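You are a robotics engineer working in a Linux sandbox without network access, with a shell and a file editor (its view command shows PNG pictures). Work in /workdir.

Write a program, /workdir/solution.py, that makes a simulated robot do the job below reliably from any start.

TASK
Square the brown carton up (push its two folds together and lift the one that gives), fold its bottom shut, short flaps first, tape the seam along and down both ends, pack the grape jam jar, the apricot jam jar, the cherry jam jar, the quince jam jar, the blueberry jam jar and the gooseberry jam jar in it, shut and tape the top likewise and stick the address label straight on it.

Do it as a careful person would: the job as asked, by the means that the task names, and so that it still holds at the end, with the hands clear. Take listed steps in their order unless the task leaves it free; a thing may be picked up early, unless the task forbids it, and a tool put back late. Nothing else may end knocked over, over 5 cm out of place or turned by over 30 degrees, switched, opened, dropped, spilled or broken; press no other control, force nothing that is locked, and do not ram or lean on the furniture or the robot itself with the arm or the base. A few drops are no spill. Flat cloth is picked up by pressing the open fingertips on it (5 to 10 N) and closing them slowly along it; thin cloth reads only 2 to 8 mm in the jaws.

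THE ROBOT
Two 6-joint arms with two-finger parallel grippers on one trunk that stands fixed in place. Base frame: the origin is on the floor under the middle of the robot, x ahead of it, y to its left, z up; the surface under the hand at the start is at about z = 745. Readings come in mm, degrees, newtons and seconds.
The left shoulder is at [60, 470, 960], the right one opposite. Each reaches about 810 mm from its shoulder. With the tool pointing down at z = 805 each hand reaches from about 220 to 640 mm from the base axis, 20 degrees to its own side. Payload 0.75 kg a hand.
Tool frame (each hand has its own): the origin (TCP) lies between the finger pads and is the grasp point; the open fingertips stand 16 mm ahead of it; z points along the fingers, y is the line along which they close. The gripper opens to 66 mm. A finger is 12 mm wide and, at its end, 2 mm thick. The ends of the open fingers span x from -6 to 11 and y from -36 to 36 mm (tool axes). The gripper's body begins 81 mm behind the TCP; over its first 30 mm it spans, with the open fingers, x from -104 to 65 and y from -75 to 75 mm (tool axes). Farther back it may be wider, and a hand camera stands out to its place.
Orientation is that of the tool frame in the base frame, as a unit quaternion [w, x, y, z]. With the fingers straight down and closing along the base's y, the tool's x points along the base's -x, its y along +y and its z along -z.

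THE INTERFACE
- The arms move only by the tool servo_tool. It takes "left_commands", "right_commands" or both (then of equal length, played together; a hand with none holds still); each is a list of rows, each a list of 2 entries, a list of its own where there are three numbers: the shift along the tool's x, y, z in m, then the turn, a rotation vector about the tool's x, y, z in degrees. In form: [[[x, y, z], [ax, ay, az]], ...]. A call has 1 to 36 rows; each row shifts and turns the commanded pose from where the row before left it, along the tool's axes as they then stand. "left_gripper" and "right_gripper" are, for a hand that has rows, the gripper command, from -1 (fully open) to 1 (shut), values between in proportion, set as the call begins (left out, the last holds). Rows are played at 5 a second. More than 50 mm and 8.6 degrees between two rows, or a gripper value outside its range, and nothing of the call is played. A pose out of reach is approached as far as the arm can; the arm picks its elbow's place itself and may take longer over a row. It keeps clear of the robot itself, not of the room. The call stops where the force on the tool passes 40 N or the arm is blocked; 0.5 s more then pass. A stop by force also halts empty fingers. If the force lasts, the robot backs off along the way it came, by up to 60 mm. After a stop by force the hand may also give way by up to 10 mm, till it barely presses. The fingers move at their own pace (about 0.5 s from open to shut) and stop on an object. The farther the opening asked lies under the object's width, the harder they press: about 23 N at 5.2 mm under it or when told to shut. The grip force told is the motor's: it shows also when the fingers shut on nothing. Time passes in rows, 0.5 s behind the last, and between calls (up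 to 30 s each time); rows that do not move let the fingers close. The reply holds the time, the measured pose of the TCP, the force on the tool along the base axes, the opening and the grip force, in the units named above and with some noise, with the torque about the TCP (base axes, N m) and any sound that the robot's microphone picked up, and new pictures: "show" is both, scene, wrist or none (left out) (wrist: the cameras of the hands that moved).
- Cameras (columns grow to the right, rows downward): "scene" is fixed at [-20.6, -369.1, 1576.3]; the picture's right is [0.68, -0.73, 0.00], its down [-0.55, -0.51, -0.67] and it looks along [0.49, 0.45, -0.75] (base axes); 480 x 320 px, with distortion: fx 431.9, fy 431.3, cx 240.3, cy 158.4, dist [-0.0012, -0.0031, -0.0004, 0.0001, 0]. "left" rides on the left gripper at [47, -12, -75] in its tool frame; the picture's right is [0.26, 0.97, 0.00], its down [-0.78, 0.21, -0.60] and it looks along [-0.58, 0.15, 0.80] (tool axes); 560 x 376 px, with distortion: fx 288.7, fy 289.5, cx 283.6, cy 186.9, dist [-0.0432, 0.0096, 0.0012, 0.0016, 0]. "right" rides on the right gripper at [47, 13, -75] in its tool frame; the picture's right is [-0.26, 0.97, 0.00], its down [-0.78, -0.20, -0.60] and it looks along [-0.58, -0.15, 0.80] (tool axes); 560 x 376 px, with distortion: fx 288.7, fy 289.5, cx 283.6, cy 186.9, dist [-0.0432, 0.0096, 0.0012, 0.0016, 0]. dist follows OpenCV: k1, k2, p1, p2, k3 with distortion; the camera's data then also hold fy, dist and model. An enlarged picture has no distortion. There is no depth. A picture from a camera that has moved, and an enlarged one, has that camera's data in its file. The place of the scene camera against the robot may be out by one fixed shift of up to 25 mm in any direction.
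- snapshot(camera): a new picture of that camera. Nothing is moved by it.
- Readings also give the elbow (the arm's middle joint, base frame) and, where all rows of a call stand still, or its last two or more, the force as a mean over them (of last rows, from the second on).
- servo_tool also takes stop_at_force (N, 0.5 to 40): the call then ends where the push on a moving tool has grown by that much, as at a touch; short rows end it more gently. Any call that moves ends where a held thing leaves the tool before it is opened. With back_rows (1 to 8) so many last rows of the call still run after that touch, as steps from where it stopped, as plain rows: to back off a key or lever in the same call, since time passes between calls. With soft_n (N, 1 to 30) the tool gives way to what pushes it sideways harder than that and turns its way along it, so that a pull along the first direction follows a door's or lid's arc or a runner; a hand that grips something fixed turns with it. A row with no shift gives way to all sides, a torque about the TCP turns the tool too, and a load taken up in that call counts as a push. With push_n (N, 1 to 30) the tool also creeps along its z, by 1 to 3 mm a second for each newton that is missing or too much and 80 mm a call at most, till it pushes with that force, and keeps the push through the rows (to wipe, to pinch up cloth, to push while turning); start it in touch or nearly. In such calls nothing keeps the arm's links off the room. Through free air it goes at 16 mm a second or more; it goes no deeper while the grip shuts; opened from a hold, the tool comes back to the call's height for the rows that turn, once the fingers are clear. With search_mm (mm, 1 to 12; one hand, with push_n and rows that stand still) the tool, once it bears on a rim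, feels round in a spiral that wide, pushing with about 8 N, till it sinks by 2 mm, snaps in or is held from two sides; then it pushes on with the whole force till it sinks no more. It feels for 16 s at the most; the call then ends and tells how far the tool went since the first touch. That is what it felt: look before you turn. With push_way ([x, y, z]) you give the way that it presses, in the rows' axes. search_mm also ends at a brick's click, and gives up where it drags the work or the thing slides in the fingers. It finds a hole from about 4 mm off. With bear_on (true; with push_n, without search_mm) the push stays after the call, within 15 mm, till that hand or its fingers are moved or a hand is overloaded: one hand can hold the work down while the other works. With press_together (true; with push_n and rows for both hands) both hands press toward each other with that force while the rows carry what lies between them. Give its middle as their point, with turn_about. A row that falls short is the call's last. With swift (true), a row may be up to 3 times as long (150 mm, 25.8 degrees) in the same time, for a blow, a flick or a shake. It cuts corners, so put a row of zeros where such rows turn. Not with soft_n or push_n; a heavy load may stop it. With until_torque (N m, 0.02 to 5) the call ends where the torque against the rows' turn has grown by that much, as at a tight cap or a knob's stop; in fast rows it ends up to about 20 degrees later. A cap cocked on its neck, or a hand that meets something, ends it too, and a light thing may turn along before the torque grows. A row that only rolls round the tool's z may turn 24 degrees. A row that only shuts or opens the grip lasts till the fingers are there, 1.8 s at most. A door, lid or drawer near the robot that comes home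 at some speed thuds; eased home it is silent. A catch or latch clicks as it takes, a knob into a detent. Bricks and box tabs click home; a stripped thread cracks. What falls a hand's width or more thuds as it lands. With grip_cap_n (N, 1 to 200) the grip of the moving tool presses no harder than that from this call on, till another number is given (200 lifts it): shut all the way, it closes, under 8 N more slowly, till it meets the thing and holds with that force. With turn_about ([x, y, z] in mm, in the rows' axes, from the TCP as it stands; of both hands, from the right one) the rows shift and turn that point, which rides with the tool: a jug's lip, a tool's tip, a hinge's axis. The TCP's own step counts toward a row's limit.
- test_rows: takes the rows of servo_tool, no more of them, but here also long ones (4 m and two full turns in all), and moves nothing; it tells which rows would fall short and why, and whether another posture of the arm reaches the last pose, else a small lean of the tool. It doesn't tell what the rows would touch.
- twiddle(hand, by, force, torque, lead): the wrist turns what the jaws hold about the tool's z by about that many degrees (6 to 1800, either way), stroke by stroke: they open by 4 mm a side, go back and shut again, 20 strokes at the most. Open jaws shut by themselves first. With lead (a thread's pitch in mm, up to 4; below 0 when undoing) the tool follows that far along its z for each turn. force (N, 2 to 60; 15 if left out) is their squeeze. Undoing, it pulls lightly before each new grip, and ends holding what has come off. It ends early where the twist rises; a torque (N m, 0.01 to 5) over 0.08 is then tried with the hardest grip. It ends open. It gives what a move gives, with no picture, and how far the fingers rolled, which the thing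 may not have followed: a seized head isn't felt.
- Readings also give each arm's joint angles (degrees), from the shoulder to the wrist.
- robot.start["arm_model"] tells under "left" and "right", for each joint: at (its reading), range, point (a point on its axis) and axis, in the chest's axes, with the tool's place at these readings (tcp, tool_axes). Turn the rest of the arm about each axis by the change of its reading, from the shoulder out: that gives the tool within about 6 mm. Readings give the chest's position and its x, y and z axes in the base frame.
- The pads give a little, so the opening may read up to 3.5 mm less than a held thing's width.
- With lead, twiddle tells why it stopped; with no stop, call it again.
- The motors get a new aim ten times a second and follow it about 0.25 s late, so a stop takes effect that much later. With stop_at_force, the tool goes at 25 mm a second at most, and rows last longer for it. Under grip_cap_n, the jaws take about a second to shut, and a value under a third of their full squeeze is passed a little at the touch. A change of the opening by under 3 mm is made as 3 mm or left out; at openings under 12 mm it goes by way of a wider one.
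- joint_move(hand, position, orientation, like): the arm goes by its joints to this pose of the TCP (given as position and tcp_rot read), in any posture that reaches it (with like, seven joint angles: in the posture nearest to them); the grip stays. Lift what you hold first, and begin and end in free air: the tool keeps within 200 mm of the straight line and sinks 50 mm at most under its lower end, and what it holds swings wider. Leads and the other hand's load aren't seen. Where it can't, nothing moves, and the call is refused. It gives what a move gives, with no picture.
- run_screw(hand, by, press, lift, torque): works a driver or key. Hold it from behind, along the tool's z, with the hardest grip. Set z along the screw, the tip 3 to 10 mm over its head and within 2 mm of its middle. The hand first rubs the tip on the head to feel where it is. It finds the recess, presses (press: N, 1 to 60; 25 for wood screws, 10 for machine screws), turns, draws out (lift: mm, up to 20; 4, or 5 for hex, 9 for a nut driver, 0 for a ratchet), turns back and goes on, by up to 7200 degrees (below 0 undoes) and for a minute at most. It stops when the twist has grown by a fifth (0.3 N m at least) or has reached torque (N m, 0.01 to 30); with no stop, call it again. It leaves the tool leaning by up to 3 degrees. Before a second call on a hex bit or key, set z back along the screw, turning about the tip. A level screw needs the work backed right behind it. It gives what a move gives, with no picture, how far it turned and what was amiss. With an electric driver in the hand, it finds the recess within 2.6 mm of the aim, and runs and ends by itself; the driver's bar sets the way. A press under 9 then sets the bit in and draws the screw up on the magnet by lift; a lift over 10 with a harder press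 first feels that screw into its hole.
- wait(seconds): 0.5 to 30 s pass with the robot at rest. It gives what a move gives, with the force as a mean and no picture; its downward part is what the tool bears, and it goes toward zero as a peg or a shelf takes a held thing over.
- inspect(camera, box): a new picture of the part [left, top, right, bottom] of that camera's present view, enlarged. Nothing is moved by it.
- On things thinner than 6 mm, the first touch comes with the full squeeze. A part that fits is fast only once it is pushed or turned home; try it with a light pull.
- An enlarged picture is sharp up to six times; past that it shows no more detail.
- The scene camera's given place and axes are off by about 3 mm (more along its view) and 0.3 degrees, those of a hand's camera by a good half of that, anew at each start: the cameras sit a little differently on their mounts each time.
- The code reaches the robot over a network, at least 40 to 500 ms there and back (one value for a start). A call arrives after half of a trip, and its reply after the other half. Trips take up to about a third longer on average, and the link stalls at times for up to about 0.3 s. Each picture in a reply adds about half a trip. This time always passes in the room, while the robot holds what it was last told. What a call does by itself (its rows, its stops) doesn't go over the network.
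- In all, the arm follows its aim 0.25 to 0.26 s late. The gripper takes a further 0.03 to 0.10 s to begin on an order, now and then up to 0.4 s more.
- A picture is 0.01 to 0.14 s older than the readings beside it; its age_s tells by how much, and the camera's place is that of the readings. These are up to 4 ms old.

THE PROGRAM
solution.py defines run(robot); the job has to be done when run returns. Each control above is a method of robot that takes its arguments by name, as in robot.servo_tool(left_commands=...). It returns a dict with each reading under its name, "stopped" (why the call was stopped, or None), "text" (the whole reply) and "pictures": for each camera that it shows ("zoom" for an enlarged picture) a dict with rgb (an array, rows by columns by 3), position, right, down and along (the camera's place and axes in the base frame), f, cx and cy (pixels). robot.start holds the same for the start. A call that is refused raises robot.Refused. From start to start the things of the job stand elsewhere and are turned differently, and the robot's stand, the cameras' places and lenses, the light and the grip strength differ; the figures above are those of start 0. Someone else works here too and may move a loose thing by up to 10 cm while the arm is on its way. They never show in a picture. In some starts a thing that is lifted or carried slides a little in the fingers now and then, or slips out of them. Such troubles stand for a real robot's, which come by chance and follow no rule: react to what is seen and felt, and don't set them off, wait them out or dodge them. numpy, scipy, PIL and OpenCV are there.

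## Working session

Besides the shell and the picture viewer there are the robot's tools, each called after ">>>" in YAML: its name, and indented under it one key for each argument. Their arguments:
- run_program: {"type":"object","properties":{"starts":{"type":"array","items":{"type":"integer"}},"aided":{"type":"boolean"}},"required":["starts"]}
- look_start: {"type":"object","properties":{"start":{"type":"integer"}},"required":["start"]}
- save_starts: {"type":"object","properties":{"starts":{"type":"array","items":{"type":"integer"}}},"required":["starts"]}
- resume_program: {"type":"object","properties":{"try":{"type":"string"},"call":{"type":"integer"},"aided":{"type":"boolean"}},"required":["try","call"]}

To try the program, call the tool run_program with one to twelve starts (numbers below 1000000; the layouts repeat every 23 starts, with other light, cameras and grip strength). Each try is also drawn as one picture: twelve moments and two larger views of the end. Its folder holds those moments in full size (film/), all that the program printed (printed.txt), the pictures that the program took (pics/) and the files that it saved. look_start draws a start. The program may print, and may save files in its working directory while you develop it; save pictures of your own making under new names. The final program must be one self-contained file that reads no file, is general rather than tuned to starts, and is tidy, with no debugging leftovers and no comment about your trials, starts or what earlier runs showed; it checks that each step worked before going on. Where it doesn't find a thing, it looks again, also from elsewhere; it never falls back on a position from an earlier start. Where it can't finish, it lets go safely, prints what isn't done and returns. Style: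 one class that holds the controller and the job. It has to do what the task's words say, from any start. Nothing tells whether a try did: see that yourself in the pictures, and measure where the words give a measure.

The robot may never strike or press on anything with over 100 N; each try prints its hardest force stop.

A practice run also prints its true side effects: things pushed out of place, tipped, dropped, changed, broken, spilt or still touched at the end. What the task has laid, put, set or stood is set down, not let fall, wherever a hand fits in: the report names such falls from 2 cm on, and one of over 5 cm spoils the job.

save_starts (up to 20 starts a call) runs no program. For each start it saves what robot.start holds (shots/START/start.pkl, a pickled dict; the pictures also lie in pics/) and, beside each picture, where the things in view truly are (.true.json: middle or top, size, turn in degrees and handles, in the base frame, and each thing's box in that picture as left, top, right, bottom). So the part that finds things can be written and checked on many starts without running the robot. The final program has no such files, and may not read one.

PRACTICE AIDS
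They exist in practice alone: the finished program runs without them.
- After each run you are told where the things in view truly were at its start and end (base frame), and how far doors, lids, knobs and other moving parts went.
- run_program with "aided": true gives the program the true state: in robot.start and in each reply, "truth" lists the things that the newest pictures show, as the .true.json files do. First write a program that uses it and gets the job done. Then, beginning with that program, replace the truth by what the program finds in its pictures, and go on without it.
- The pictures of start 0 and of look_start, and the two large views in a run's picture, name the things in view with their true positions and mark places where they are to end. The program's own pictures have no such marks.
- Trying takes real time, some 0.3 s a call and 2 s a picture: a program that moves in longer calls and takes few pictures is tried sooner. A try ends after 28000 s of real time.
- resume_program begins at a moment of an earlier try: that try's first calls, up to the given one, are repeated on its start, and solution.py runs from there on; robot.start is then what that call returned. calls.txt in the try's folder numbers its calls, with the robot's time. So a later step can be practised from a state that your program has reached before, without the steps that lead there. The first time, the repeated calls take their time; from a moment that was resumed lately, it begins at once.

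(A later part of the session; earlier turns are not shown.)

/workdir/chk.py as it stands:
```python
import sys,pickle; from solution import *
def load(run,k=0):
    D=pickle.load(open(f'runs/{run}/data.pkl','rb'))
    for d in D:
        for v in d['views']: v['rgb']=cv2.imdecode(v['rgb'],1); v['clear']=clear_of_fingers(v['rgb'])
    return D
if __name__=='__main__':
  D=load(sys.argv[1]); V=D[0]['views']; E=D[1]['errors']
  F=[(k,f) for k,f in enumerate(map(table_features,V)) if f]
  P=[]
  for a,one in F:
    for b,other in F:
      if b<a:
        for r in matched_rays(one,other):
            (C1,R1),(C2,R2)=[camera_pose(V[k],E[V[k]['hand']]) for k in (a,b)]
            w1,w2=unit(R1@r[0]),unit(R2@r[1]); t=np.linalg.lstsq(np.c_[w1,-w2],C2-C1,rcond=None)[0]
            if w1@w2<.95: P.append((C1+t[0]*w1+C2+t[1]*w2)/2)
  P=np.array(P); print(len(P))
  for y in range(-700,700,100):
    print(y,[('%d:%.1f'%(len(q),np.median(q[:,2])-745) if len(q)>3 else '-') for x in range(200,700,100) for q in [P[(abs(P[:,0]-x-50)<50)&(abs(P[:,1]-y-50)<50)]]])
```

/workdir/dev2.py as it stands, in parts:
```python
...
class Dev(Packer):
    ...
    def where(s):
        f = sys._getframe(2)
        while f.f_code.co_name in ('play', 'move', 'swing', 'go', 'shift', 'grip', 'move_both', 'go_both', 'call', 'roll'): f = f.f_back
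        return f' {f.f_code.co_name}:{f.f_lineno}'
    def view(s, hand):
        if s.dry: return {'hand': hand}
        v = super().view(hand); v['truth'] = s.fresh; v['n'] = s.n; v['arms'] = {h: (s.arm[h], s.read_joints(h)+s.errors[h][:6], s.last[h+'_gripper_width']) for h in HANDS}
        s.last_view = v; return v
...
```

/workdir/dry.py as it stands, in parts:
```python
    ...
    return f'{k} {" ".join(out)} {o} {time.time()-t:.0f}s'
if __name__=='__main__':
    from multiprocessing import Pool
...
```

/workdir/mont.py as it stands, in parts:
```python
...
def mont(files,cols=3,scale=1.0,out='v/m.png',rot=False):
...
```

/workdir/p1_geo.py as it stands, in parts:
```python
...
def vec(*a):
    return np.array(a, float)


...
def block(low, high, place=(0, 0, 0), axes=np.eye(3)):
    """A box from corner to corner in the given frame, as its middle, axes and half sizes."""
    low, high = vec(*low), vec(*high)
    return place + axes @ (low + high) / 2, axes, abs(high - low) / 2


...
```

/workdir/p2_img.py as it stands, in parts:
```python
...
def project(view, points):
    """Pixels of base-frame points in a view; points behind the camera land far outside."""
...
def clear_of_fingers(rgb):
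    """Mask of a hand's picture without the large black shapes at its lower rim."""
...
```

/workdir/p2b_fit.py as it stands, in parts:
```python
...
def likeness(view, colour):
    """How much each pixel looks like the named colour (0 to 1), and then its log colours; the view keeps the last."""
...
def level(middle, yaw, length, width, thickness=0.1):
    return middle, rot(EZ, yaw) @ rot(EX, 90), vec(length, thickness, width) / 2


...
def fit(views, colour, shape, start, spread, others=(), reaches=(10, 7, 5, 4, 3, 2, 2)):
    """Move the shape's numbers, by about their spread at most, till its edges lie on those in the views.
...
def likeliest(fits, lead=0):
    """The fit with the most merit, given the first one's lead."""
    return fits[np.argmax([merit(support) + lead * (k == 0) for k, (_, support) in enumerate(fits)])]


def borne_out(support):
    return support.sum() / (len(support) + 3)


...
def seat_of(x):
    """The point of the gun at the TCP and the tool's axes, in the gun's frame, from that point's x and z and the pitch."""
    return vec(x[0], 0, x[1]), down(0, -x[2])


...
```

```bash
cd /workdir && cat > t30.py <<'E'
from vt import *
import pickle
S=[]
for run in ['116_start26','116_start9','117_start26','117_start9','118_start0','118_start29','119_start19','119_start29','119_start4','119_start7']:
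    try: D=pickle.load(open(f'runs/{run}/data.pkl','rb'))
    except Exception as e: print(run,e); continue
    L=[l for l in open(f'runs/{run}/log.txt') if l.startswith('  seat')]
    ds=[d for d in D if d['kind']=='seat']
    for d,l in zip(ds,L):
        v=d['views'][0]; v['rgb']=cv2.imdecode(v['rgb'],1); v['clear']=clear_of_fingers(v['rgb'])
        S.append((run,d['n'],v,d['found'],l.strip()))
pickle.dump(S,open('seats.pkl','wb'))
for k,s in enumerate(S): print(k,s[0],s[1],s[4])
E
python3 t30.py
```

```text
0 116_start26 252 seat [46.4 -6.1 54.2] 0.27 true [51.  0. -9.] 36.2
1 116_start26 286 seat [46.1 -6.6 59.9] 0.21 true [53.  1. -7.] 30.8
2 116_start9 358 seat [46.2 -8.4 36.4] 0.33 true [47. -1. -5.] 35.8
3 116_start9 405 seat [ 46.5 -10.8  38.8] 0.69 true [51.  1. -4.] -4.1
4 117_start26 234 seat [46.5 -5.1 37.2] 0.28 true [51.  0. -8.] 37.2
5 117_start26 279 seat [47.5 -6.9 37.4] 0.37 true [49.  1. -9.] 36.8
6 117_start26 283 seat [ 46.5  -5.  -24.9] 0.11 true [50.  3. -7.] 36.8
7 117_start26 325 seat [46.4 -5.2 37. ] 0.26 true [49. -0. -8.] 36.5
8 117_start26 370 seat [47.2 -5.3 38.8] 0.25 true [48.  1. -9.] 36.9
9 117_start26 374 seat [ 46.7  -5.1 -25. ] 0.10 true [50.  3. -7.] 36.9
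10 117_start26 423 seat [46.4 -5.3 37.1] 0.29 true [49.  0. -8.] 36.2
11 117_start26 466 seat [47.  -5.3 38.7] 0.25 true [49.  1. -9.] 36.5
12 117_start26 470 seat [ 47.1  -5.  -25. ] 0.10 true [50.  3. -8.] 35.9
13 117_start9 279 seat [46.1 -9.  36.2] 0.45 true [48. -1. -6.] 35.6
14 117_start9 323 seat [ 46.7  -9.  -25. ] 0.25 true [42. -4. -6.] 35.5
15 117_start9 329 seat [48.1 -7.1 18.9] 0.47 true [41.  1. -8.] 20.5
16 117_start9 377 seat [45.9 -7.9 36.7] 0.43 true [45. -1. -5.] 36.4
17 117_start9 420 seat [46.5 -7.8 38.1] 0.29 true [44.  0. -5.] 36.7
18 117_start9 424 seat [46.2 -5.4 38.8] 0.38 true [42.  1. -4.] 38.7
19 117_start9 472 seat [46.9 -5.7 37.6] 0.42 true [48. -2. -2.] 38.6
20 117_start9 515 seat [47.  -5.3 37.1] 0.34 true [46. -3. -2.] 37.2
21 117_start9 519 seat [47.4 -4.8 36.8] 0.33 true [43. -1. -3.] 38.2
22 118_start0 356 seat [47.2 -7.8 35.8] 0.30 true [48.  3. -5.] 36.4
23 118_start0 401 seat [46.8 -7.5 36.9] 0.33 true [46.  4. -6.] 35.9
24 118_start0 405 seat [47.1 -4.  38.8] 0.48 true [43. -2. -4.] 38.4
25 118_start0 448 seat [47.2 -6.  37.1] 0.34 true [48.  3. -3.] 37.1
26 118_start0 492 seat [47.3 -8.7 35.2] 0.21 true [48.  5. -4.] 36.6
27 118_start0 496 seat [46.4 -5.8 37.1] 0.49 true [44. -2. -7.] 36.6
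28 118_start0 537 seat [46.4 -5.7 37.4] 0.33 true [50.  3. -2.] 37.5
29 118_start0 581 seat [47.2 -8.9 34.9] 0.20 true [49.  5. -3.] 37.2
30 118_start0 585 seat [46.5 -5.5 37.7] 0.51 true [44. -2. -6.] 36.6
31 118_start0 978 seat [46.2 -4.5 37.5] 0.25 true [51.  4.  1.] 40.8
32 118_start0 1023 seat [47.6 -3.5 39.7] 0.34 true [43.  4. -0.] 39.7
33 118_start0 1027 seat [47.  -2.8 39.7] 0.39 true [38. -0. -2.] 39.7
34 118_start0 1071 seat [46.4 -4.6 37.6] 0.26 true [50.  3.  1.] 40.4
35 118_start0 1117 seat [46.7 -4.4 37.6] 0.23 true [48.  4.  1.] 40.1
36 118_start0 1121 seat [46.2 -4.2 37. ] 0.31 true [44. -1. -1.] 40.3
37 118_start29 515 seat [46.7 -7.6 36.5] 0.45 true [47. -0. -6.] 36.5
38 119_start19 267 seat [47.7 -5.7 35.8] 0.42 true [49. -1. -6.] 36.5
39 119_start19 309 seat [47.5 -4.9 36.3] 0.42 true [41. -1. -5.] 36.4
40 119_start19 313 seat [46.3 -5.9 35.9] 0.47 true [38. -0. -6.] 36.3
41 119_start19 721 seat [46.8 -4.4 36.8] 0.45 true [48. -0. -4.] 36.8
42 119_start19 766 seat [47.1 -4.1 36.3] 0.36 true [47. -1. -5.] 36.4
43 119_start19 770 seat [47.1 -5.5 36.1] 0.49 true [45. -0. -6.] 36.2
44 119_start29 314 seat [46.9 -4.8 33.4] 0.20 true [50.  1. 20.] 54.5
45 119_start29 367 seat [47.1 -4.9 -4. ] 0.23 true [47. -1. 18.] 35.5
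46 119_start29 376 seat [ 46.6  -5.4 -17.5] 0.19 true [ 52. -14.  22.] 22.2
47 119_start4 251 seat [46.6 -6.8 35.9] 0.40 true [49. -2. -4.] 36.1
48 119_start4 296 seat [47.  -6.7 34.3] 0.37 true [48. -3. -4.] 36.5
49 119_start4 300 seat [46.7 -5.5 35.8] 0.42 true [38. -3. -4.] 36.7
50 119_start4 638 seat [46.7 -5.5 36.8] 0.40 true [49. -1. -3.] 37.6
51 119_start4 683 seat [47.2 -5.3 35.8] 0.40 true [48. -3. -3.] 37.0
52 119_start4 688 seat [46.6 -6.3 35.1] 0.40 true [38. -3. -4.] 36.0
53 119_start7 264 seat [47.1 -7.8 35.6] 0.29 true [51. -1. -9.] 35.9
54 119_start7 310 seat [47.2 -7.9 40.6] 0.28 true [ 49.   2. -10.] 38.1
55 119_start7 314 seat [47.1 -8.3 38.3] 0.34 true [49.  3. -8.] 38.8
56 119_start7 711 seat [47.1 -6.2 35. ] 0.34 true [52. -1. -8.] 34.7
57 119_start7 756 seat [47.1 -6.2 33.9] 0.27 true [51. -3. -7.] 35.9
58 119_start7 762 seat [47.1 -6.8 35.1] 0.29 true [50.  1. -3.] 38.7
```

```bash
cd /workdir && cat > t31.py <<'E'
from vt import *
S=pickle.load(open('seats.pkl','rb'))
ks=[int(a) for a in sys.argv[1:]]
ims=[]
for k in ks:
    im=S[k][2]['rgb'][...,::-1].copy(); im=(255*(im/255.)**0.6).astype(np.uint8); cv2.putText(im,str(k),(5,25),0,.9,(255,255,0),2); ims.append(im)
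mont(ims,3,0.8)
E
python3 t31.py 3 14 15 44 45 46 47 49 26
```

```text
(no output)
```

View /workdir/v/m.png

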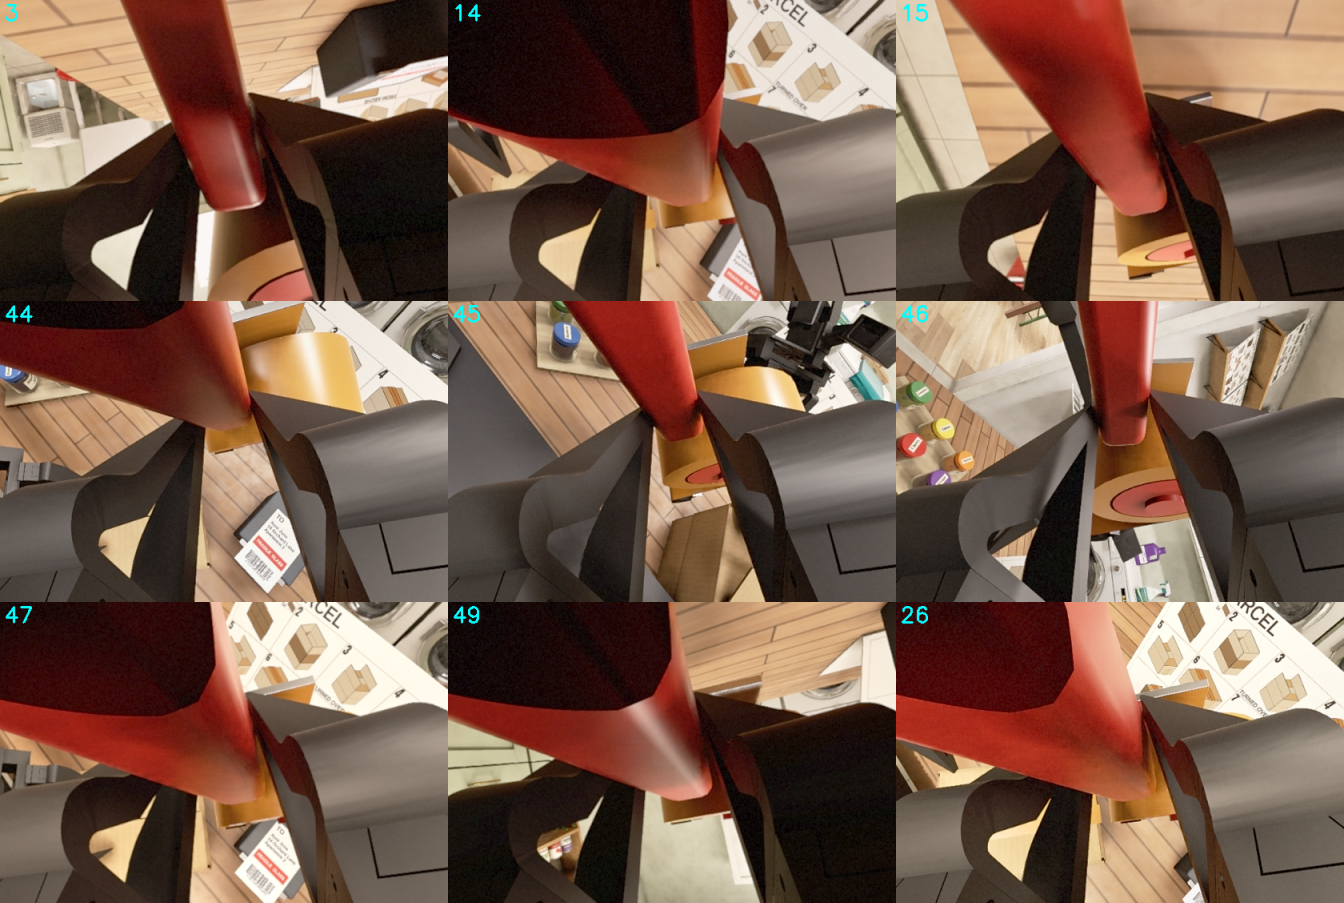

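```bash
cd /workdir && grep -H "left the tool" runs/*/log.txt | grep -v TROUBLE | sed 's/the commanded pose.*//' | cut -c1-200; sed -n 278,286p runs/119_start29/log.txt | cut -c1-160; ls runs/119_start29; sed -n 305,316p runs/119_start29/calls.txt | cut -c1-150
```

```text
runs/107_start4/log.txt:.272 p take_gun:1286 |r [319 -430 886] e[3.6 1.4 -21.3] F[-1 2 -2] w0 STOP stopped in row 5 (right hand): the held thing left the tool; 
runs/107_start4/log.txt:EXC close_end:1360/tape_end:1363/take_gun:1286/shift:683/move:666/play:660/check:628 RuntimeError('stopped in row 5 (right hand): the held thing left the tool; 
runs/115_start0/log.txt:.485 p pack:1496 |l [386 222 836] e[-1 0.7 1.7] F[-4 3 0] w0 STOP stopped in row 6 (left hand): the held thing left the tool; 
runs/115_start0/log.txt:EXC pack:1496/move:666/play:660/check:628 RuntimeError('stopped in row 6 (left hand): the held thing left the tool; 
runs/115_start9/log.txt:.482 p pack:1497 |l [430 353 957] e[122.6 290.2 -24.2] F[1 0 0] w0 STOP stopped in row 5 (left hand): the held thing left the tool; 
runs/115_start9/log.txt:EXC pack:1497/move:666/play:660/check:628 RuntimeError('stopped in row 5 (left hand): the held thing left the tool; 
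runs/117_start26/log.txt:.606 p pack:2005 |l [322 280 950] e[-33.7 246.8 -31.9] F[0 0 1] w0 STOP stopped in row 4 (left hand): the held thing left the tool; 
runs/118_start0/log.txt:.959 p glide:1036 |r [374 -475 877] e[-74.7 -395.8 -247.4] F[-1 0 -2] w0 STOP stopped in row 8 (right hand): the held thing left the tool; 
runs/119_start13/log.txt:.152 p square_up:1572 |l [447 77 888] e[10.3 -72.4 -0.7] F[2 0 1] w27 |r [475 -144 889] e[17.2 58.4 0.6] F[-2 -2 0] w27 STOP stopped in row 5 (left hand): the held thing left 
runs/119_start19/log.txt:.470 p pack:2089 |l [515 335 926] e[162.1 298.5 -55 ] F[0 0 2] w0 STOP stopped in row 5 (left hand): the held thing left the tool; 
runs/119_start19/log.txt:.513 p pack:2088 |l [480 411 835] e[-0.1 0.9 0.4] F[2 0 -1] w0 STOP stopped in row 6 (left hand): the held thing left the tool; 
runs/119_start29/log.txt:.379 s put_gun:1858 |r [367 -13 1077] e[4.1 0 5.1] F[-4 -3 0] w0 STOP stopped (right hand): the held thing left the tool; 
runs/119_start7/log.txt:.513 p pack:2089 |l [445 362 926] e[131 286.9 -55 ] F[-5 2 -1] w0 STOP stopped in row 5 (left hand): the held thing left the tool; 
.309 p take_gun:1828 |r [355 -340 767] e[-0.6 1.5 0 ] F[1 2 0] w22
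.310 p take_gun:1833 |r [356 -341 798] e[0.6 0.5 1.2] F[2 0 -5] w22
.311 p take_gun:1834 |r [353 -341 852] e[-0.6 0.5 0.5] F[0 0 -3] w22
SWERVE 0 7
.312 p glide:1044 |r [431 -50 1149] e[0.1 -1.1 -2.1] F[-6 -8 -10] w22
.313 p glide:1044 |r [431 -48 1151] e[0.1 -0.3 -1.3] F[1 3 -5] w22
  seat [46.9 -4.8 33.4] 0.20 true [50.  1. 20.] 54.5
SWERVE 0 12
.316 p run_tape:1881 |r [429 -50 1062] e[-0.4 -0.1 -0.4] F[0 0 -6] w22
calls.txt
data.pkl
film
film.png
log.txt
pics
printed.txt
solution.py
st.pkl
305 691.7 s joint_move
306 693.8 s servo_tool
307 694.2 s snapshot
308 697.0 s servo_tool
309 699.3 s servo_tool
310 702.1 s servo_tool
311 705.2 s servo_tool
312 713.6 s servo_tool
313 715.6 s servo_tool
314 716.1 s snapshot
315 717.0 s snapshot
316 720.2 s servo_tool
```

```bash
cd /workdir && cat > t32.py <<'E'
from vt import *
import re
S=pickle.load(open('seats.pkl','rb'))
def rough_seat(view):
    (p, R), colours = view["tool"], likeness(view, "red")
    near = {**view, "C": 5 * (view["C"] - p) @ R, "R": R.T @ view["R"], "arm": []}
    edges = np.array([(x, a * y, b * z) for x, a, b, (y, z) in product(range(-65, 70, 2), (-1, 1), (-1, 1), ((11, 12), (6, 17)))])
    red = (colours[..., 2] - colours[..., 3] > np.maximum(0.25, 14 * np.exp(-colours[..., 1])))
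    redness = red - 0.3
    def mask(x):
        point, R = seat_of(x)
        points = 5 * (edges - point) @ R
        rays = (points - near["C"]) @ near["R"]
        hull = cv2.convexHull(project(near, points[abs(rays[:, :2]).max(1) < 1.9 * rays[:, 2]]).astype(np.int32))
        return cv2.fillConvexPoly(np.zeros(redness.shape, np.uint8), hull, 1) > 0
    def patch(x): return redness[mask(x)].sum()
    x = max((vec(47, z, pitch) for z in range(-11, 26, 3) for pitch in range(-25, 66, 3)), key=patch)
    for step in (2,1,1,.5,.5):
        x = max((x + step*vec(*d) for d in product((0,-1,1), repeat=3)), key=patch)
    m=mask(x)
    return x, (m&red).sum()/(m|red).sum(), m, red
if __name__=='__main__':
  ims=[]
  for k,s in enumerate(S):
    t=time.time(); x,iou,m,red=rough_seat(s[2]); print(k,s[0],x,'%.2f'%iou,s[4][5:],'%.1fs'%(time.time()-t))
    if k in (3,14,15,44,45,46,47,49,26,0,6,31):
        im=s[2]['rgb'][...,::-1].copy(); im=(255*(im/255.)**0.6).astype(np.uint8); im[red]=im[red]//2+(100,0,0); cv2.drawContours(im,cv2.findContours(m.astype(np.uint8),0,1)[0],-1,(0,255,0),1); cv2.putText(im,str(k),(5,25),0,.9,(255,255,0),2); ims.append(im)
  mont(ims,4,.6)
E
python3 t32.py
```

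```text
0 116_start26 [46.5 -7.  36. ] 0.64 [46.4 -6.1 54.2] 0.27 true [51.  0. -9.] 36.2 0.2s
1 116_start26 [43.5 -7.5 30.5] 0.75 [46.1 -6.6 59.9] 0.21 true [53.  1. -7.] 30.8 0.2s
2 116_start9 [49.  -8.5 36.5] 0.87 [46.2 -8.4 36.4] 0.33 true [47. -1. -5.] 35.8 0.2s
3 116_start9 [52.  -7.5 -6. ] 0.83 [ 46.5 -10.8  38.8] 0.69 true [51.  1. -4.] -4.1 0.2s
4 117_start26 [46.  -6.  36.5] 0.65 [46.5 -5.1 37.2] 0.28 true [51.  0. -8.] 37.2 0.2s
5 117_start26 [47.  -6.5 38. ] 0.85 [47.5 -6.9 37.4] 0.37 true [49.  1. -9.] 36.8 0.2s
6 117_start26 [ 43.  27. -28.] 0.27 [ 46.5  -5.  -24.9] 0.11 true [50.  3. -7.] 36.8 0.2s
7 117_start26 [46.  -6.  36.5] 0.55 [46.4 -5.2 37. ] 0.26 true [49. -0. -8.] 36.5 0.2s
8 117_start26 [46. -7. 37.] 0.79 [47.2 -5.3 38.8] 0.25 true [48.  1. -9.] 36.9 0.2s
9 117_start26 [ 43.   28.5 -30. ] 0.25 [ 46.7  -5.1 -25. ] 0.10 true [50.  3. -7.] 36.9 0.1s
10 117_start26 [46. -6. 37.] 0.64 [46.4 -5.3 37.1] 0.29 true [49.  0. -8.] 36.2 0.2s
11 117_start26 [49. -7. 37.] 0.83 [47.  -5.3 38.7] 0.25 true [49.  1. -9.] 36.5 0.2s
12 117_start26 [ 43.  28. -30.] 0.25 [ 47.1  -5.  -25. ] 0.10 true [50.  3. -8.] 35.9 0.1s
13 117_start9 [48.5 -9.5 36. ] 0.83 [46.1 -9.  36.2] 0.45 true [48. -1. -6.] 35.6 0.1s
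14 117_start9 [ 52. -16. -30.] 0.22 [ 46.7  -9.  -25. ] 0.25 true [42. -4. -6.] 35.5 0.1s
15 117_start9 [44.  -5.5 19. ] 0.86 [48.1 -7.1 18.9] 0.47 true [41.  1. -8.] 20.5 0.2s
16 117_start9 [47.5 -9.  36. ] 0.79 [45.9 -7.9 36.7] 0.43 true [45. -1. -5.] 36.4 0.2s
17 117_start9 [50. -9. 37.] 0.89 [46.5 -7.8 38.1] 0.29 true [44.  0. -5.] 36.7 0.2s
18 117_start9 [43.  -2.5 41. ] 0.46 [46.2 -5.4 38.8] 0.38 true [42.  1. -4.] 38.7 0.2s
19 117_start9 [48.  -5.5 38. ] 0.77 [46.9 -5.7 37.6] 0.42 true [48. -2. -2.] 38.6 0.2s
20 117_start9 [ 48.5   4.  -30. ] 0.22 [47.  -5.3 37.1] 0.34 true [46. -3. -2.] 37.2 0.2s
21 117_start9 [43.  -8.5 34. ] 0.47 [47.4 -4.8 36.8] 0.33 true [43. -1. -3.] 38.2 0.2s
22 118_start0 [47.5 -8.  36. ] 0.87 [47.2 -7.8 35.8] 0.30 true [48.  3. -5.] 36.4 0.2s
23 118_start0 [50. -9. 36.] 0.89 [46.8 -7.5 36.9] 0.33 true [46.  4. -6.] 35.9 0.2s
24 118_start0 [43.  -5.  38.5] 0.56 [47.1 -4.  38.8] 0.48 true [43. -2. -4.] 38.4 0.2s
25 118_start0 [48.  -6.5 37. ] 0.88 [47.2 -6.  37.1] 0.34 true [48.  3. -3.] 37.1 0.2s
26 118_start0 [43. -5. 39.] 0.89 [47.3 -8.7 35.2] 0.21 true [48.  5. -4.] 36.6 0.2s
27 118_start0 [43.  -7.  36.5] 0.59 [46.4 -5.8 37.1] 0.49 true [44. -2. -7.] 36.6 0.2s
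28 118_start0 [48.5 -6.5 37. ] 0.89 [46.4 -5.7 37.4] 0.33 true [50.  3. -2.] 37.5 0.1s
29 118_start0 [46.5 -7.  37. ] 0.90 [47.2 -8.9 34.9] 0.20 true [49.  5. -3.] 37.2 0.1s
30 118_start0 [45.5 -6.5 37. ] 0.55 [46.5 -5.5 37.7] 0.51 true [44. -2. -6.] 36.6 0.2s
31 118_start0 [50.  -2.5 39.5] 0.88 [46.2 -4.5 37.5] 0.25 true [51.  4.  1.] 40.8 0.2s
32 118_start0 [47.5 -3.5 40. ] 0.90 [47.6 -3.5 39.7] 0.34 true [43.  4. -0.] 39.7 0.2s
33 118_start0 [45. -4. 39.] 0.54 [47.  -2.8 39.7] 0.39 true [38. -0. -2.] 39.7 0.2s
34 118_start0 [50.5 -2.  40. ] 0.85 [46.4 -4.6 37.6] 0.26 true [50.  3.  1.] 40.4 0.2s
35 118_start0 [50.  -1.5 40.5] 0.89 [46.7 -4.4 37.6] 0.23 true [48.  4.  1.] 40.1 0.2s
36 118_start0 [44.5  1.  42. ] 0.58 [46.2 -4.2 37. ] 0.31 true [44. -1. -1.] 40.3 0.2s
37 118_start29 [ 44.5  30.  -28.5] 0.19 [46.7 -7.6 36.5] 0.45 true [47. -0. -6.] 36.5 0.2s
38 119_start19 [45.  -5.5 36.5] 0.45 [47.7 -5.7 35.8] 0.42 true [49. -1. -6.] 36.5 0.2s
39 119_start19 [45.  -5.5 36.5] 0.55 [47.5 -4.9 36.3] 0.42 true [41. -1. -5.] 36.4 0.2s
40 119_start19 [44.  -6.  36.5] 0.34 [46.3 -5.9 35.9] 0.47 true [38. -0. -6.] 36.3 0.2s
41 119_start19 [49.  -4.5 37. ] 0.41 [46.8 -4.4 36.8] 0.45 true [48. -0. -4.] 36.8 0.2s
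42 119_start19 [ 48.5   6.5 -30. ] 0.27 [47.1 -4.1 36.3] 0.36 true [47. -1. -5.] 36.4 0.1s
43 119_start19 [42. -6. 36.] 0.37 [47.1 -5.5 36.1] 0.49 true [45. -0. -6.] 36.2 0.1s
44 119_start29 [47.5 21.5 55.5] 0.71 [46.9 -4.8 33.4] 0.20 true [50.  1. 20.] 54.5 0.2s
45 119_start29 [42.5 23.5 33.5] 0.90 [47.1 -4.9 -4. ] 0.23 true [47. -1. 18.] 35.5 0.1s
46 119_start29 [ 52.  30. -21.] 0.51 [ 46.6  -5.4 -17.5] 0.19 true [ 52. -14.  22.] 22.2 0.2s
47 119_start4 [46. -7. 36.] 0.57 [46.6 -6.8 35.9] 0.40 true [49. -2. -4.] 36.1 0.2s
48 119_start4 [ 49.   -1.  -28.5] 0.25 [47.  -6.7 34.3] 0.37 true [48. -3. -4.] 36.5 0.2s
49 119_start4 [43. -7. 35.] 0.38 [46.7 -5.5 35.8] 0.42 true [38. -3. -4.] 36.7 0.2s
50 119_start4 [51.5 -6.5 36.5] 0.57 [46.7 -5.5 36.8] 0.40 true [49. -1. -3.] 37.6 0.2s
51 119_start4 [48.5 -6.  35.5] 0.37 [47.2 -5.3 35.8] 0.40 true [48. -3. -3.] 37.0 0.2s
52 119_start4 [44. -7. 35.] 0.35 [46.6 -6.3 35.1] 0.40 true [38. -3. -4.] 36.0 0.1s
53 119_start7 [47. -8. 36.] 0.45 [47.1 -7.8 35.6] 0.29 true [51. -1. -9.] 35.9 0.1s
54 119_start7 [51.  -7.  40.5] 0.83 [47.2 -7.9 40.6] 0.28 true [ 49.   2. -10.] 38.1 0.1s
55 119_start7 [43.5 -7.  40. ] 0.50 [47.1 -8.3 38.3] 0.34 true [49.  3. -8.] 38.8 0.2s
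56 119_start7 [47.5 -7.  35. ] 0.56 [47.1 -6.2 35. ] 0.34 true [52. -1. -8.] 34.7 0.2s
57 119_start7 [45.  -6.5 34. ] 0.34 [47.1 -6.2 33.9] 0.27 true [51. -3. -7.] 35.9 0.1s
58 119_start7 [45.  -9.  33.5] 0.60 [47.1 -6.8 35.1] 0.29 true [50.  1. -3.] 38.7 0.2s
```

View /workdir/v/m.png

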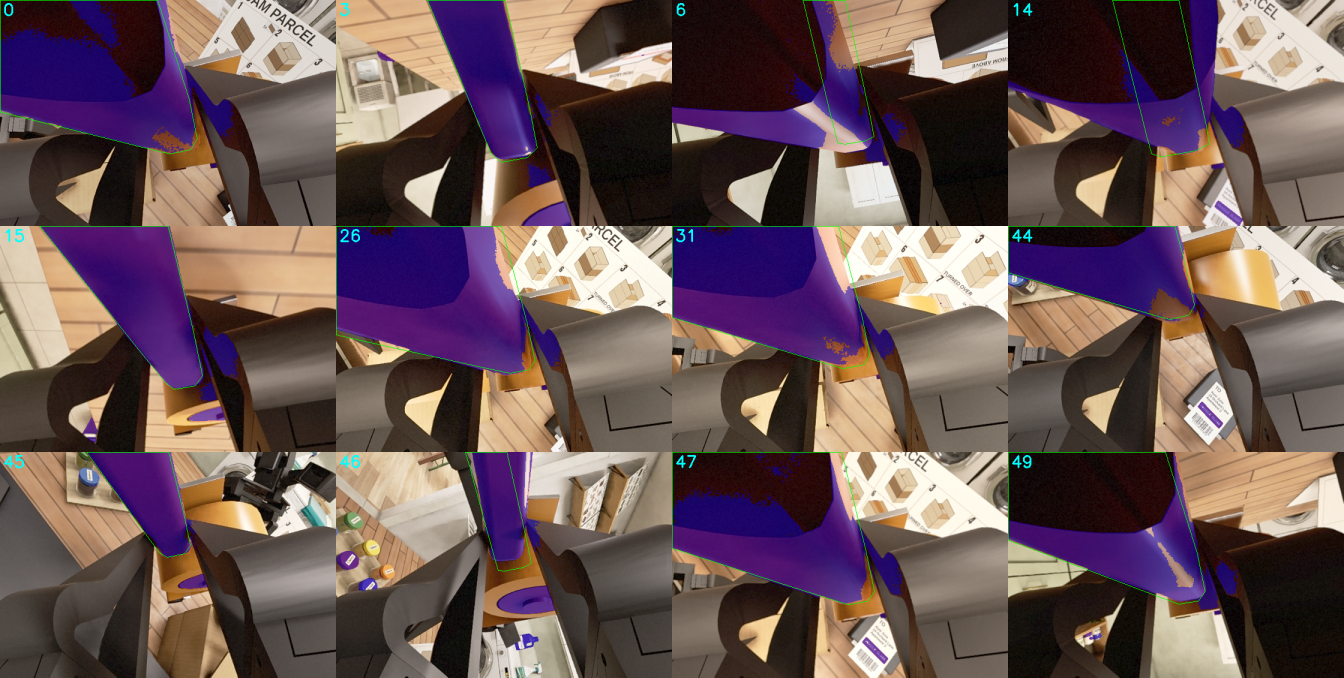

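```bash
cd /workdir && cat > t32.py <<'E'
from vt import *
import re
S=pickle.load(open('seats.pkl','rb'))
def seat2(view):
    (p, R), colours = view["tool"], likeness(view, "red")
    near = {**view, "C": 5 * (view["C"] - p) @ R, "R": R.T @ view["R"], "arm": []}
    edges = np.array([(x, a * y, b * z) for x, a, b, (y, z) in product(range(-65, 70, 2), (-1, 1), (-1, 1), ((11, 12), (6, 17)))])
    red = (colours[..., 2] - colours[..., 3] > np.maximum(0.25, 14 * np.exp(-colours[..., 1])))
    redness = np.where(red, 1, -np.clip(colours[..., 1] - 3, 0, 0.6))
    def mask(x):
        point, R = seat_of(x)
        points = 5 * (edges - point) @ R
        rays = (points - near["C"]) @ near["R"]
        hull = cv2.convexHull(project(near, points[abs(rays[:, :2]).max(1) < 1.9 * rays[:, 2]]).astype(np.int32))
        return cv2.fillConvexPoly(np.zeros(redness.shape, np.uint8), hull, 1) > 0
    def patch(x): return redness[mask(x)].sum()
    def handle(x):
        point, R = seat_of(x)
        return [(5 * (middle - point) @ R, R.T @ axes, 5 * half)
                for middle, axes, half in (level(vec(20, 0, 17), 0, 98, 13), block((-29, 10.9, -13), (67, 11, 12)))]
    x = max((vec(47, z, pitch) for z in range(-11, 26, 3) for pitch in range(-25, 66, 3)), key=patch)
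    for step in (2,1,1,.5,.5):
        x = max((x + step*vec(0,*d) for d in product((0,-1,1), repeat=2)), key=patch)
    m=mask(x)
    y,sup=fit([near], "red", handle, x, (3, 2, 2), reaches=(10, 7, 5, 3, 2))
    return x, (m&red).sum()/red.sum(), y, borne_out(sup)
if __name__=='__main__':
  E=[]
  for k,s in enumerate(S):
    x,iou,y,sup=seat2(s[2]); t=[float(a) for a in re.findall(r'-?\d+\.?\d*',s[4].split('true')[1])]; t=vec(t[0],t[2],t[3])
    print(k,s[0],x,'%.2f'%iou,y,'%.2f'%sup,t); E.append(np.r_[x-t,y-t])
  E=np.array(E); E=E[abs(E).max(1)<12]; print(len(E),E.mean(0),E.std(0))
E
python3 t32.py
```

```text
0 116_start26 [47.  -6.5 36.5] 0.92 [46.6 -6.6 36.1] 0.29 [51.  -9.  36.2]
1 116_start26 [47.  -8.  29.5] 0.95 [47.5 -6.8 30.5] 0.36 [53.  -7.  30.8]
2 116_start9 [47.  -8.5 36.5] 0.93 [46.4 -8.4 36.5] 0.43 [47.  -5.  35.8]
3 116_start9 [47. -7. -6.] 0.86 [46.7 -6.7 -6. ] 0.47 [51.  -4.  -4.1]
4 117_start26 [47.  -6.  36.5] 0.91 [46.7 -5.7 36.6] 0.31 [51.  -8.  37.2]
5 117_start26 [47.  -6.5 38. ] 0.93 [47.6 -6.7 37.5] 0.36 [49.  -9.  36.8]
6 117_start26 [ 47. -10.  35.] 0.92 [48.  -7.2 37.1] 0.41 [50.  -7.  36.8]
7 117_start26 [47.  -6.  36.5] 0.90 [46.8 -5.7 36.4] 0.29 [49.  -8.  36.5]
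8 117_start26 [47.  -6.5 38. ] 0.94 [47.5 -6.3 37.6] 0.29 [48.  -9.  36.9]
9 117_start26 [ 47. -11.  34.] 0.94 [ 47.  -10.8  33.8] 0.16 [50.  -7.  36.9]
10 117_start26 [47.  -6.  36.5] 0.91 [46.7 -5.7 36.6] 0.33 [49.  -8.  36.2]
11 117_start26 [47. -7. 37.] 0.93 [47.5 -6.5 37.3] 0.29 [49.  -9.  36.5]
12 117_start26 [ 47. -10.  35.] 0.93 [47.9 -7.9 36.6] 0.38 [50.  -8.  35.9]
13 117_start9 [ 47.  -10.   35.5] 0.93 [46.3 -9.1 36.1] 0.45 [48.  -6.  35.6]
14 117_start9 [47.  -9.  34.5] 0.63 [47.2 -8.7 34.2] 0.36 [42.  -6.  35.5]
15 117_start9 [47.  -6.5 17.5] 0.87 [48.1 -6.9 19.3] 0.48 [41.  -8.  20.5]
16 117_start9 [47. -9. 36.] 0.93 [46.3 -8.2 36.4] 0.44 [45.  -5.  36.4]
17 117_start9 [47. -9. 37.] 0.94 [47.1 -8.7 37. ] 0.38 [44.  -5.  36.7]
18 117_start9 [47.  -2.  41.5] 0.89 [47.5 -3.1 41.1] 0.21 [42.  -4.  38.7]
19 117_start9 [47.  -5.5 38. ] 0.93 [46.6 -4.9 38.4] 0.49 [48.  -2.  38.6]
20 117_start9 [47. -7. 36.] 0.79 [47.1 -5.9 36.6] 0.34 [46.  -2.  37.2]
21 117_start9 [ 47.  -10.   32.5] 0.83 [ 47.1 -10.3  31.9] 0.30 [43.  -3.  38.2]
22 118_start0 [47. -8. 36.] 0.96 [47.1 -7.3 36.2] 0.35 [48.  -5.  36.4]
23 118_start0 [47. -9. 36.] 0.96 [47.3 -8.2 36.4] 0.34 [46.  -6.  35.9]
24 118_start0 [47.  -5.  38.5] 0.92 [47.  -3.9 38.9] 0.48 [43.  -4.  38.4]
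25 118_start0 [47.  -6.5 37. ] 0.96 [47.1 -5.9 37.2] 0.36 [48.  -3.  37.1]
26 118_start0 [47. -5. 39.] 0.96 [47.3 -5.8 37.7] 0.36 [48.  -4.  36.6]
27 118_start0 [47.  -7.  36.5] 0.91 [46.6 -5.8 37.1] 0.49 [44.  -7.  36.6]
28 118_start0 [47.  -5.  38.5] 0.96 [46.6 -5.1 37.9] 0.37 [50.  -2.  37.5]
29 118_start0 [47.  -5.  38.5] 0.96 [47.2 -5.4 37.9] 0.35 [49.  -3.  37.2]
30 118_start0 [47.  -6.5 37. ] 0.90 [46.6 -5.5 37.6] 0.51 [44.  -6.  36.6]
31 118_start0 [47.  -6.  36.5] 0.96 [46.4 -5.8 36.3] 0.24 [51.   1.  40.8]
32 118_start0 [47.  -2.  41.5] 0.96 [47.7 -2.7 40.4] 0.37 [43.  -0.  39.7]
33 118_start0 [47. -4. 39.] 0.92 [46.9 -2.6 39.9] 0.41 [38.  -2.  39.7]
34 118_start0 [47. -2. 40.] 0.96 [47.  -1.4 40.2] 0.34 [50.   1.  40.4]
35 118_start0 [47. -2. 40.] 0.97 [47.1 -1.2 40.3] 0.33 [48.   1.  40.1]
36 118_start0 [47.   1.5 42. ] 0.90 [46.1 -0.3 40.4] 0.46 [44.  -1.  40.3]
37 118_start29 [ 47.  -11.5  33.5] 0.93 [47.9 -8.3 35.8] 0.32 [47.  -6.  36.5]
38 119_start19 [47.  -5.5 36.5] 0.89 [47.5 -5.  36.5] 0.47 [49.  -6.  36.5]
39 119_start19 [47.  -5.5 36.5] 0.91 [47.3 -5.  36.3] 0.41 [41.  -5.  36.4]
40 119_start19 [47.  -6.5 36. ] 0.88 [46.3 -5.8 36. ] 0.48 [38.  -6.  36.3]
41 119_start19 [47.  -4.5 37. ] 0.90 [46.6 -4.2 37. ] 0.45 [48.  -4.  36.8]
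42 119_start19 [47. -4. 37.] 0.87 [47.1 -3.8 36.6] 0.36 [47.  -5.  36.4]
43 119_start19 [47.  -6.5 35.5] 0.87 [47.  -5.5 36.1] 0.49 [45.  -6.  36.2]
44 119_start29 [47.  21.5 55.5] 0.95 [47.  21.  54.9] 0.30 [50.  20.  54.5]
45 119_start29 [47.  22.5 32. ] 0.91 [47.1 22.4 31.9] 0.42 [47.  18.  35.5]
46 119_start29 [47.  28.  10.5] 0.56 [47.4 28.2 10.6] 0.29 [52.  22.  22.2]
47 119_start4 [47. -7. 36.] 0.92 [46.7 -6.9 35.9] 0.40 [49.  -4.  36.1]
48 119_start4 [47.  -7.5 34. ] 0.81 [47.3 -6.9 34.1] 0.36 [48.  -4.  36.5]
49 119_start4 [47. -7. 35.] 0.86 [46.7 -5.5 35.8] 0.42 [38.  -4.  36.7]
50 119_start4 [47. -7. 36.] 0.92 [47.2 -5.8 36.5] 0.40 [49.  -3.  37.6]
51 119_start4 [47.  -6.  35.5] 0.86 [47.2 -5.7 35.5] 0.41 [48. -3. 37.]
52 119_start4 [47. -8. 34.] 0.84 [46.7 -6.3 35. ] 0.40 [38. -4. 36.]
53 119_start7 [47. -8. 36.] 0.86 [46.9 -7.5 35.9] 0.31 [51.  -9.  35.9]
54 119_start7 [47.  -7.  40.5] 0.93 [47.3 -8.  40.1] 0.29 [ 49.  -10.   38.1]
55 119_start7 [47. -8. 39.] 0.89 [46.9 -8.3 38.4] 0.35 [49.  -8.  38.8]
56 119_start7 [47.  -7.5 34.5] 0.89 [47.1 -6.5 34.8] 0.33 [52.  -8.  34.7]
57 119_start7 [47.  -6.5 34. ] 0.74 [47.  -6.  34.1] 0.28 [51.  -7.  35.9]
58 119_start7 [47.  -9.  33.5] 0.91 [46.8 -8.9 33.3] 0.35 [50.  -3.  38.7]
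59 [-0.1 -1.3 -0.7 -0.  -0.8 -0.6] [3.8 2.8 2.2 3.7 2.6 2.1]
```

```bash
cd /workdir && python3 - <<'E'
s=open('t32.py').read()
a=s.index("    x = max((vec(47, z, pitch) for z in range(-11, 26, 3)"); b=s.index("if __name__")
s=s[:a]+'''    starts = sorted((max((vec(47, z, pitch) for pitch in np.arange(-25, 66, 1.5)), key=patch) for z in range(-11, 26, 2)), key=patch)
    x=starts[-1]; m=mask(x)
    y,sup=likeliest([fit([near], "red", handle, start, (3, 2, 2), reaches=(10, 7, 5, 3, 2)) for start in starts[::-1][:NS]], 1)
    return x, (m&red).sum()/red.sum(), y, borne_out(sup)
NS=int(sys.argv[1])
'''+s[b:]
open('t32.py','w').write(s)
E
time python3 t32.py 4 | awk '{print}' | grep -E "^(3|9|15|18|21|31|44|45|46|58|59|54|55|14|57) "; python3 t32.py 1 | tail -1;  python3 t32.py 7 | tail -1
```

```text
3 116_start9 [47.  -7.  -5.5] 0.87 [46.7 -4.8 -2.5] 0.51 [51.  -4.  -4.1]
9 117_start26 [47. -7. 38.] 0.92 [47.4 -7.  37.3] 0.42 [50.  -7.  36.9]
14 117_start9 [47. -9. 35.] 0.63 [47.1 -8.6 34.3] 0.36 [42.  -6.  35.5]
15 117_start9 [47. -7. 17.] 0.87 [47.7 -6.4 20.3] 0.51 [41.  -8.  20.5]
18 117_start9 [47. -3. 41.] 0.90 [46.1 -5.3 38.5] 0.38 [42.  -4.  38.7]
21 117_start9 [47. -7. 35.] 0.82 [47.4 -4.8 36.7] 0.31 [43.  -3.  38.2]
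31 118_start0 [47. -1. 41.] 0.97 [46.7 -1.  40.4] 0.34 [51.   1.  40.8]
44 119_start29 [47. 25. 59.] 0.93 [47.  19.9 53. ] 0.31 [50.  20.  54.5]
45 119_start29 [47. 23. 32.] 0.91 [47.9 22.  30.8] 0.42 [47.  18.  35.5]
46 119_start29 [47. 25. 11.] 0.57 [49.  25.9 11.5] 0.29 [52.  22.  22.2]
54 119_start7 [47. -7. 41.] 0.93 [47.2 -7.9 40.6] 0.28 [ 49.  -10.   38.1]
55 119_start7 [47. -9. 38.] 0.89 [47.1 -8.4 38.3] 0.34 [49.  -8.  38.8]
57 119_start7 [47.  -7.  33.5] 0.74 [47.1 -6.2 33.9] 0.27 [51.  -7.  35.9]
58 119_start7 [47.  -9.  33.5] 0.91 [47.2 -3.3 38.1] 0.48 [50.  -3.  38.7]
59 [-0.1 -1.2 -0.5 -0.  -0.5 -0.3] [3.8 2.8 2.3 3.7 2.  1.7]
59 [-0.1 -1.2 -0.5 -0.  -0.7 -0.4] [3.8 2.8 2.3 3.7 2.6 1.9]
59 [-0.1 -1.2 -0.5 -0.1 -0.5 -0.2] [3.8 2.8 2.3 3.7 2.5 2.2]
real	0m21.476s
user	0m20.971s
sys	0m0.367s
```

```bash
cd /workdir && grep -c "NO RIP" runs/11[6-9]_*/log.txt | grep -v ":0"; grep -c "NO SNAP" runs/11[6-9]_*/log.txt | grep -v ":0"; for r in 119_start4 119_start7 119_start19 119_start29 119_start10 119_start13 118_start0 118_start28 118_start21 117_start9 117_start26; do echo "$r: $(grep -A3 'open_up' runs/$r/log.txt | grep '^.state' | head -3 | awk '{print $6}' | tr '\n' ' ') -> $(grep '  BOX' runs/$r/log.txt | awk '{print $5 $6}' | head -8 | tr '\n' ' ')"; done; cat dry.py | head -80
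```

```text
runs/119_start29/log.txt:3
119_start4: k11.3 k24.8 k97.1  -> r90k3.4 r90k3.4 r90k34.6 r0k50.9 r0k98.7 r0k88.3 r0k88.2 r0k87.9 
119_start7: k12.6 k26.5 k99.1  -> r90k2.3 r90k0.6 r90k40.9 r0k51.7 r0k98.7 r0k91.6 r0k90.9 r0k90.9 
119_start19: k12.1 k27.7 k100.5  -> r90k2.6 r90k2.8 r90k2.7 r90k40.0 r0k53.5 r0k99.2 r0k90.5 r0k90.4 
119_start29: k12.6 k27.6 k97.2  -> r90k3.5 r90k2.7 r90k38.0 r0k51.1 r0k98.8 r0k90.6 r0k90.0 r0k89.9 
119_start10: k12.8 k27.3 k52.1  -> r90k3.8 r90k4.1 r90k19.9 r90k19.9 r90k10.6 r90k10.6 r90k40.7 r90k91.8 
119_start13: k11.6 k25.8 k81.0  -> r90k3.5 r90k2.9 r90k36.3 r0k42.0 r0k23.3 r90k10.0 r90k9.9 r90k9.0 
118_start0: k13.5 k28.5 k101.2  -> r90k3.7 r90k3.6 r90k3.7 r90k4.0 r90k36.4 r0k51.5 r0k53.1 r0k56.1 
118_start28:  -> r90k4.8 r90k4.7 r90k5.0 r90k4.7 r90k4.9 
118_start21: k12.1 k25.0 k83.4  -> r90k3.6 r90k3.0 r90k2.7 r90k2.7 r90k2.8 r90k2.3 r90k2.8 r90k2.6 
117_start9: k12.9 k27.3 k100.5  -> r90k-1.1 r90k-0.4 r90k-2.0 r90k38.8 r0k48.8 r0k49.6 r0k98.3 r0k90.4 
117_start26: k11.6 k26.4 k93.2  -> r90k2.9 r90k38.4 r0k47.5 r0k96.6 r0k89.2 r0k89.0 r0k88.7 r0k88.1 
"""kinematic dry run of the dev build on layouts"""
import pickle,os,sys,time,numpy as np
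os.environ['OMP_NUM_THREADS']='1'
sys.path.insert(0,'/workdir')
from solution import *
import solution as S
class Fake:
    dry=True
    class Refused(Exception): pass
    def __init__(s,k): s.start=pickle.load(open(f'/workdir/shots/0/start.pkl','rb')); s.r=dict(s.start); s.b=None
    def reply(s,**a):
        b=s.b; st=[f.name for f in traceback.extract_stack()]
        for h in HANDS:
            p,R=fk(AS_READ[h],b.q[h]); x,y,z,w=Rotation.from_matrix(R).as_quat()
            s.r.update({h+'_position':p,h+'_tcp_rot':[w,x,y,z],h+'_joint angles':np.insert(b.q[h],2,0)})
            if h+'_gripper' in a: s.r[h+'_gripper_width']=max(33*(1-a[h+'_gripper']),3 if 'pinch' in st else 48 if 'pack' in st else 20 if 'take_gun' in st else 3)
        return dict(s.r,stopped=None,text='',pictures={},heard='ripsnap')
    def __getattr__(s,k): return s.reply
class Dry(Dev):
    def find_things(s):
        T=s.L; r=s.rng; off=r.normal(0,3,2); N=lambda c: vec(*c[:2])+off
        for n in JARS: s.put(n,vec(*N(T[n]['centre']),LID_LEVEL))
        g=T['red tape gun']; s.put('tape gun',vec(*N(g['handles'][0]),g['yaw']))
        g=T['address label']; s.put('label',vec(*N(g['centre']),g['yaw']+90))
        g=T['jam jar board']; s.put('board',vec(*N(g['centre']),g['yaw']+90))
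        s.put('leaflet',s.leaf); s.things.pop('unseen')
        s.box=true_state(T,carton(400,0,T['brown carton']['yaw'],90,2))[0]; s.box[:2]+=off; s.box[5:]=0; s.note('FLAT',s.box[:5])
        for h in HANDS: s.park(h)
    def find(s,hand,name,yaw,aside=(0,0,0),**o): s.look(hand,vec(*s.places[name][:2],TABLE+60)+aside,yaw,**o)
    def find_carton(s,*g,hands=HANDS):
        if g:
            by=sys._getframe(1).f_code.co_name; sd={'open_up':(10,8,5),'carry':(6,6,3),'slide':(4,2,1)}.get(by,(2,2,1))
            s.box=g[0].copy(); s.box[:3]+=s.rng.normal(0,1,3)*sd
        for h in hands: s.park(h)
        s.note('  BOX',fmt(s.box))
    def confirm(s,*h): return s.box
    def confirm_thing(s,h,n): return s.places[n]
    def see_gun(s): pass
    def taped(s):
        M,u,v=s.upright()
        for hand in HANDS: end=SIDE[hand]*u; s.look(hand,M+50*EZ+80*end,yaw_of(-end)-30*SIDE[hand],(45,55),(280,240)); s.park(hand)
        return True
    def labelled(s): s.lab=getattr(s,'lab',0)+1; return s.lab>1
    def aided(s): return False
    def mark(s,n): pass
    def bear(s,*a,**k): return np.zeros(3)
def leaf(k):
    if not os.path.exists(f'/workdir/truth/leaf{k}.pkl'):
        import vt; V,T=vt.surv(k); x,sup=locate(V[::2],'white',leaflet_shape,vec(630,0,0),(20,20,8),120,range(-24,25,6)); pickle.dump(x,open(f'/workdir/truth/leaf{k}.pkl','wb'))
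    return pickle.load(open(f'/workdir/truth/leaf{k}.pkl','rb'))
def make(k):
    os.chdir('/workdir'); L=leaf(k%23); os.makedirs(f'/tmp/dry/{k}',exist_ok=True); os.chdir(f'/tmp/dry/{k}')
    f=Fake(k); b=Dry(f); f.b=b; b.L=pickle.load(open(f'/workdir/truth/{k%23}.pkl','rb')); b.rng=np.random.default_rng(k); b.leaf=L; return b
def one(k):
    t=time.time(); b=make(k); sys.stdout=open('/dev/null','w')
    try: b.work(); o='end'
    except Exception as e: o='' if 'until' in repr(e) else f'FAIL {b.stage}: {e!r} '+'/'.join(f'{x.name}:{x.lineno}' for x in traceback.extract_tb(e.__traceback__)[-3:])
    log=open('log.txt').read().split('\n'); out=[]
    for l in log:
        w=l.split()
        if not w: continue
        if w[0]=='TROUBLE': out.append('!'+w[1].split('/')[-2].split(':')[0]+'/'+w[1].split('/')[-1].split(':')[0])
        elif w[0]=='WAY': out.append('W')
        elif w[0] in('GOAL','STAND','TURN','SHOVE','ROLL','righting','TIP','LABEL','PACK','SWERVE'): out.append('' if w[0] in('PACK','SWERVE') and float(w[-1])>=2 else w[0][:2]+(w[-1] if float(w[-1])<6 else ''))
        elif w[0]=='PLAN' and float(w[3])<0: out.append(w[2][:6]+w[3])
    return f'{k} {" ".join(out)} {o} {time.time()-t:.0f}s'
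if __name__=='__main__':
    from multiprocessing import Pool
    with Pool(2) as p:
        for r in p.imap(one,[int(a) for a in sys.argv[1:]] or range(23)): print(r,flush=True)
```

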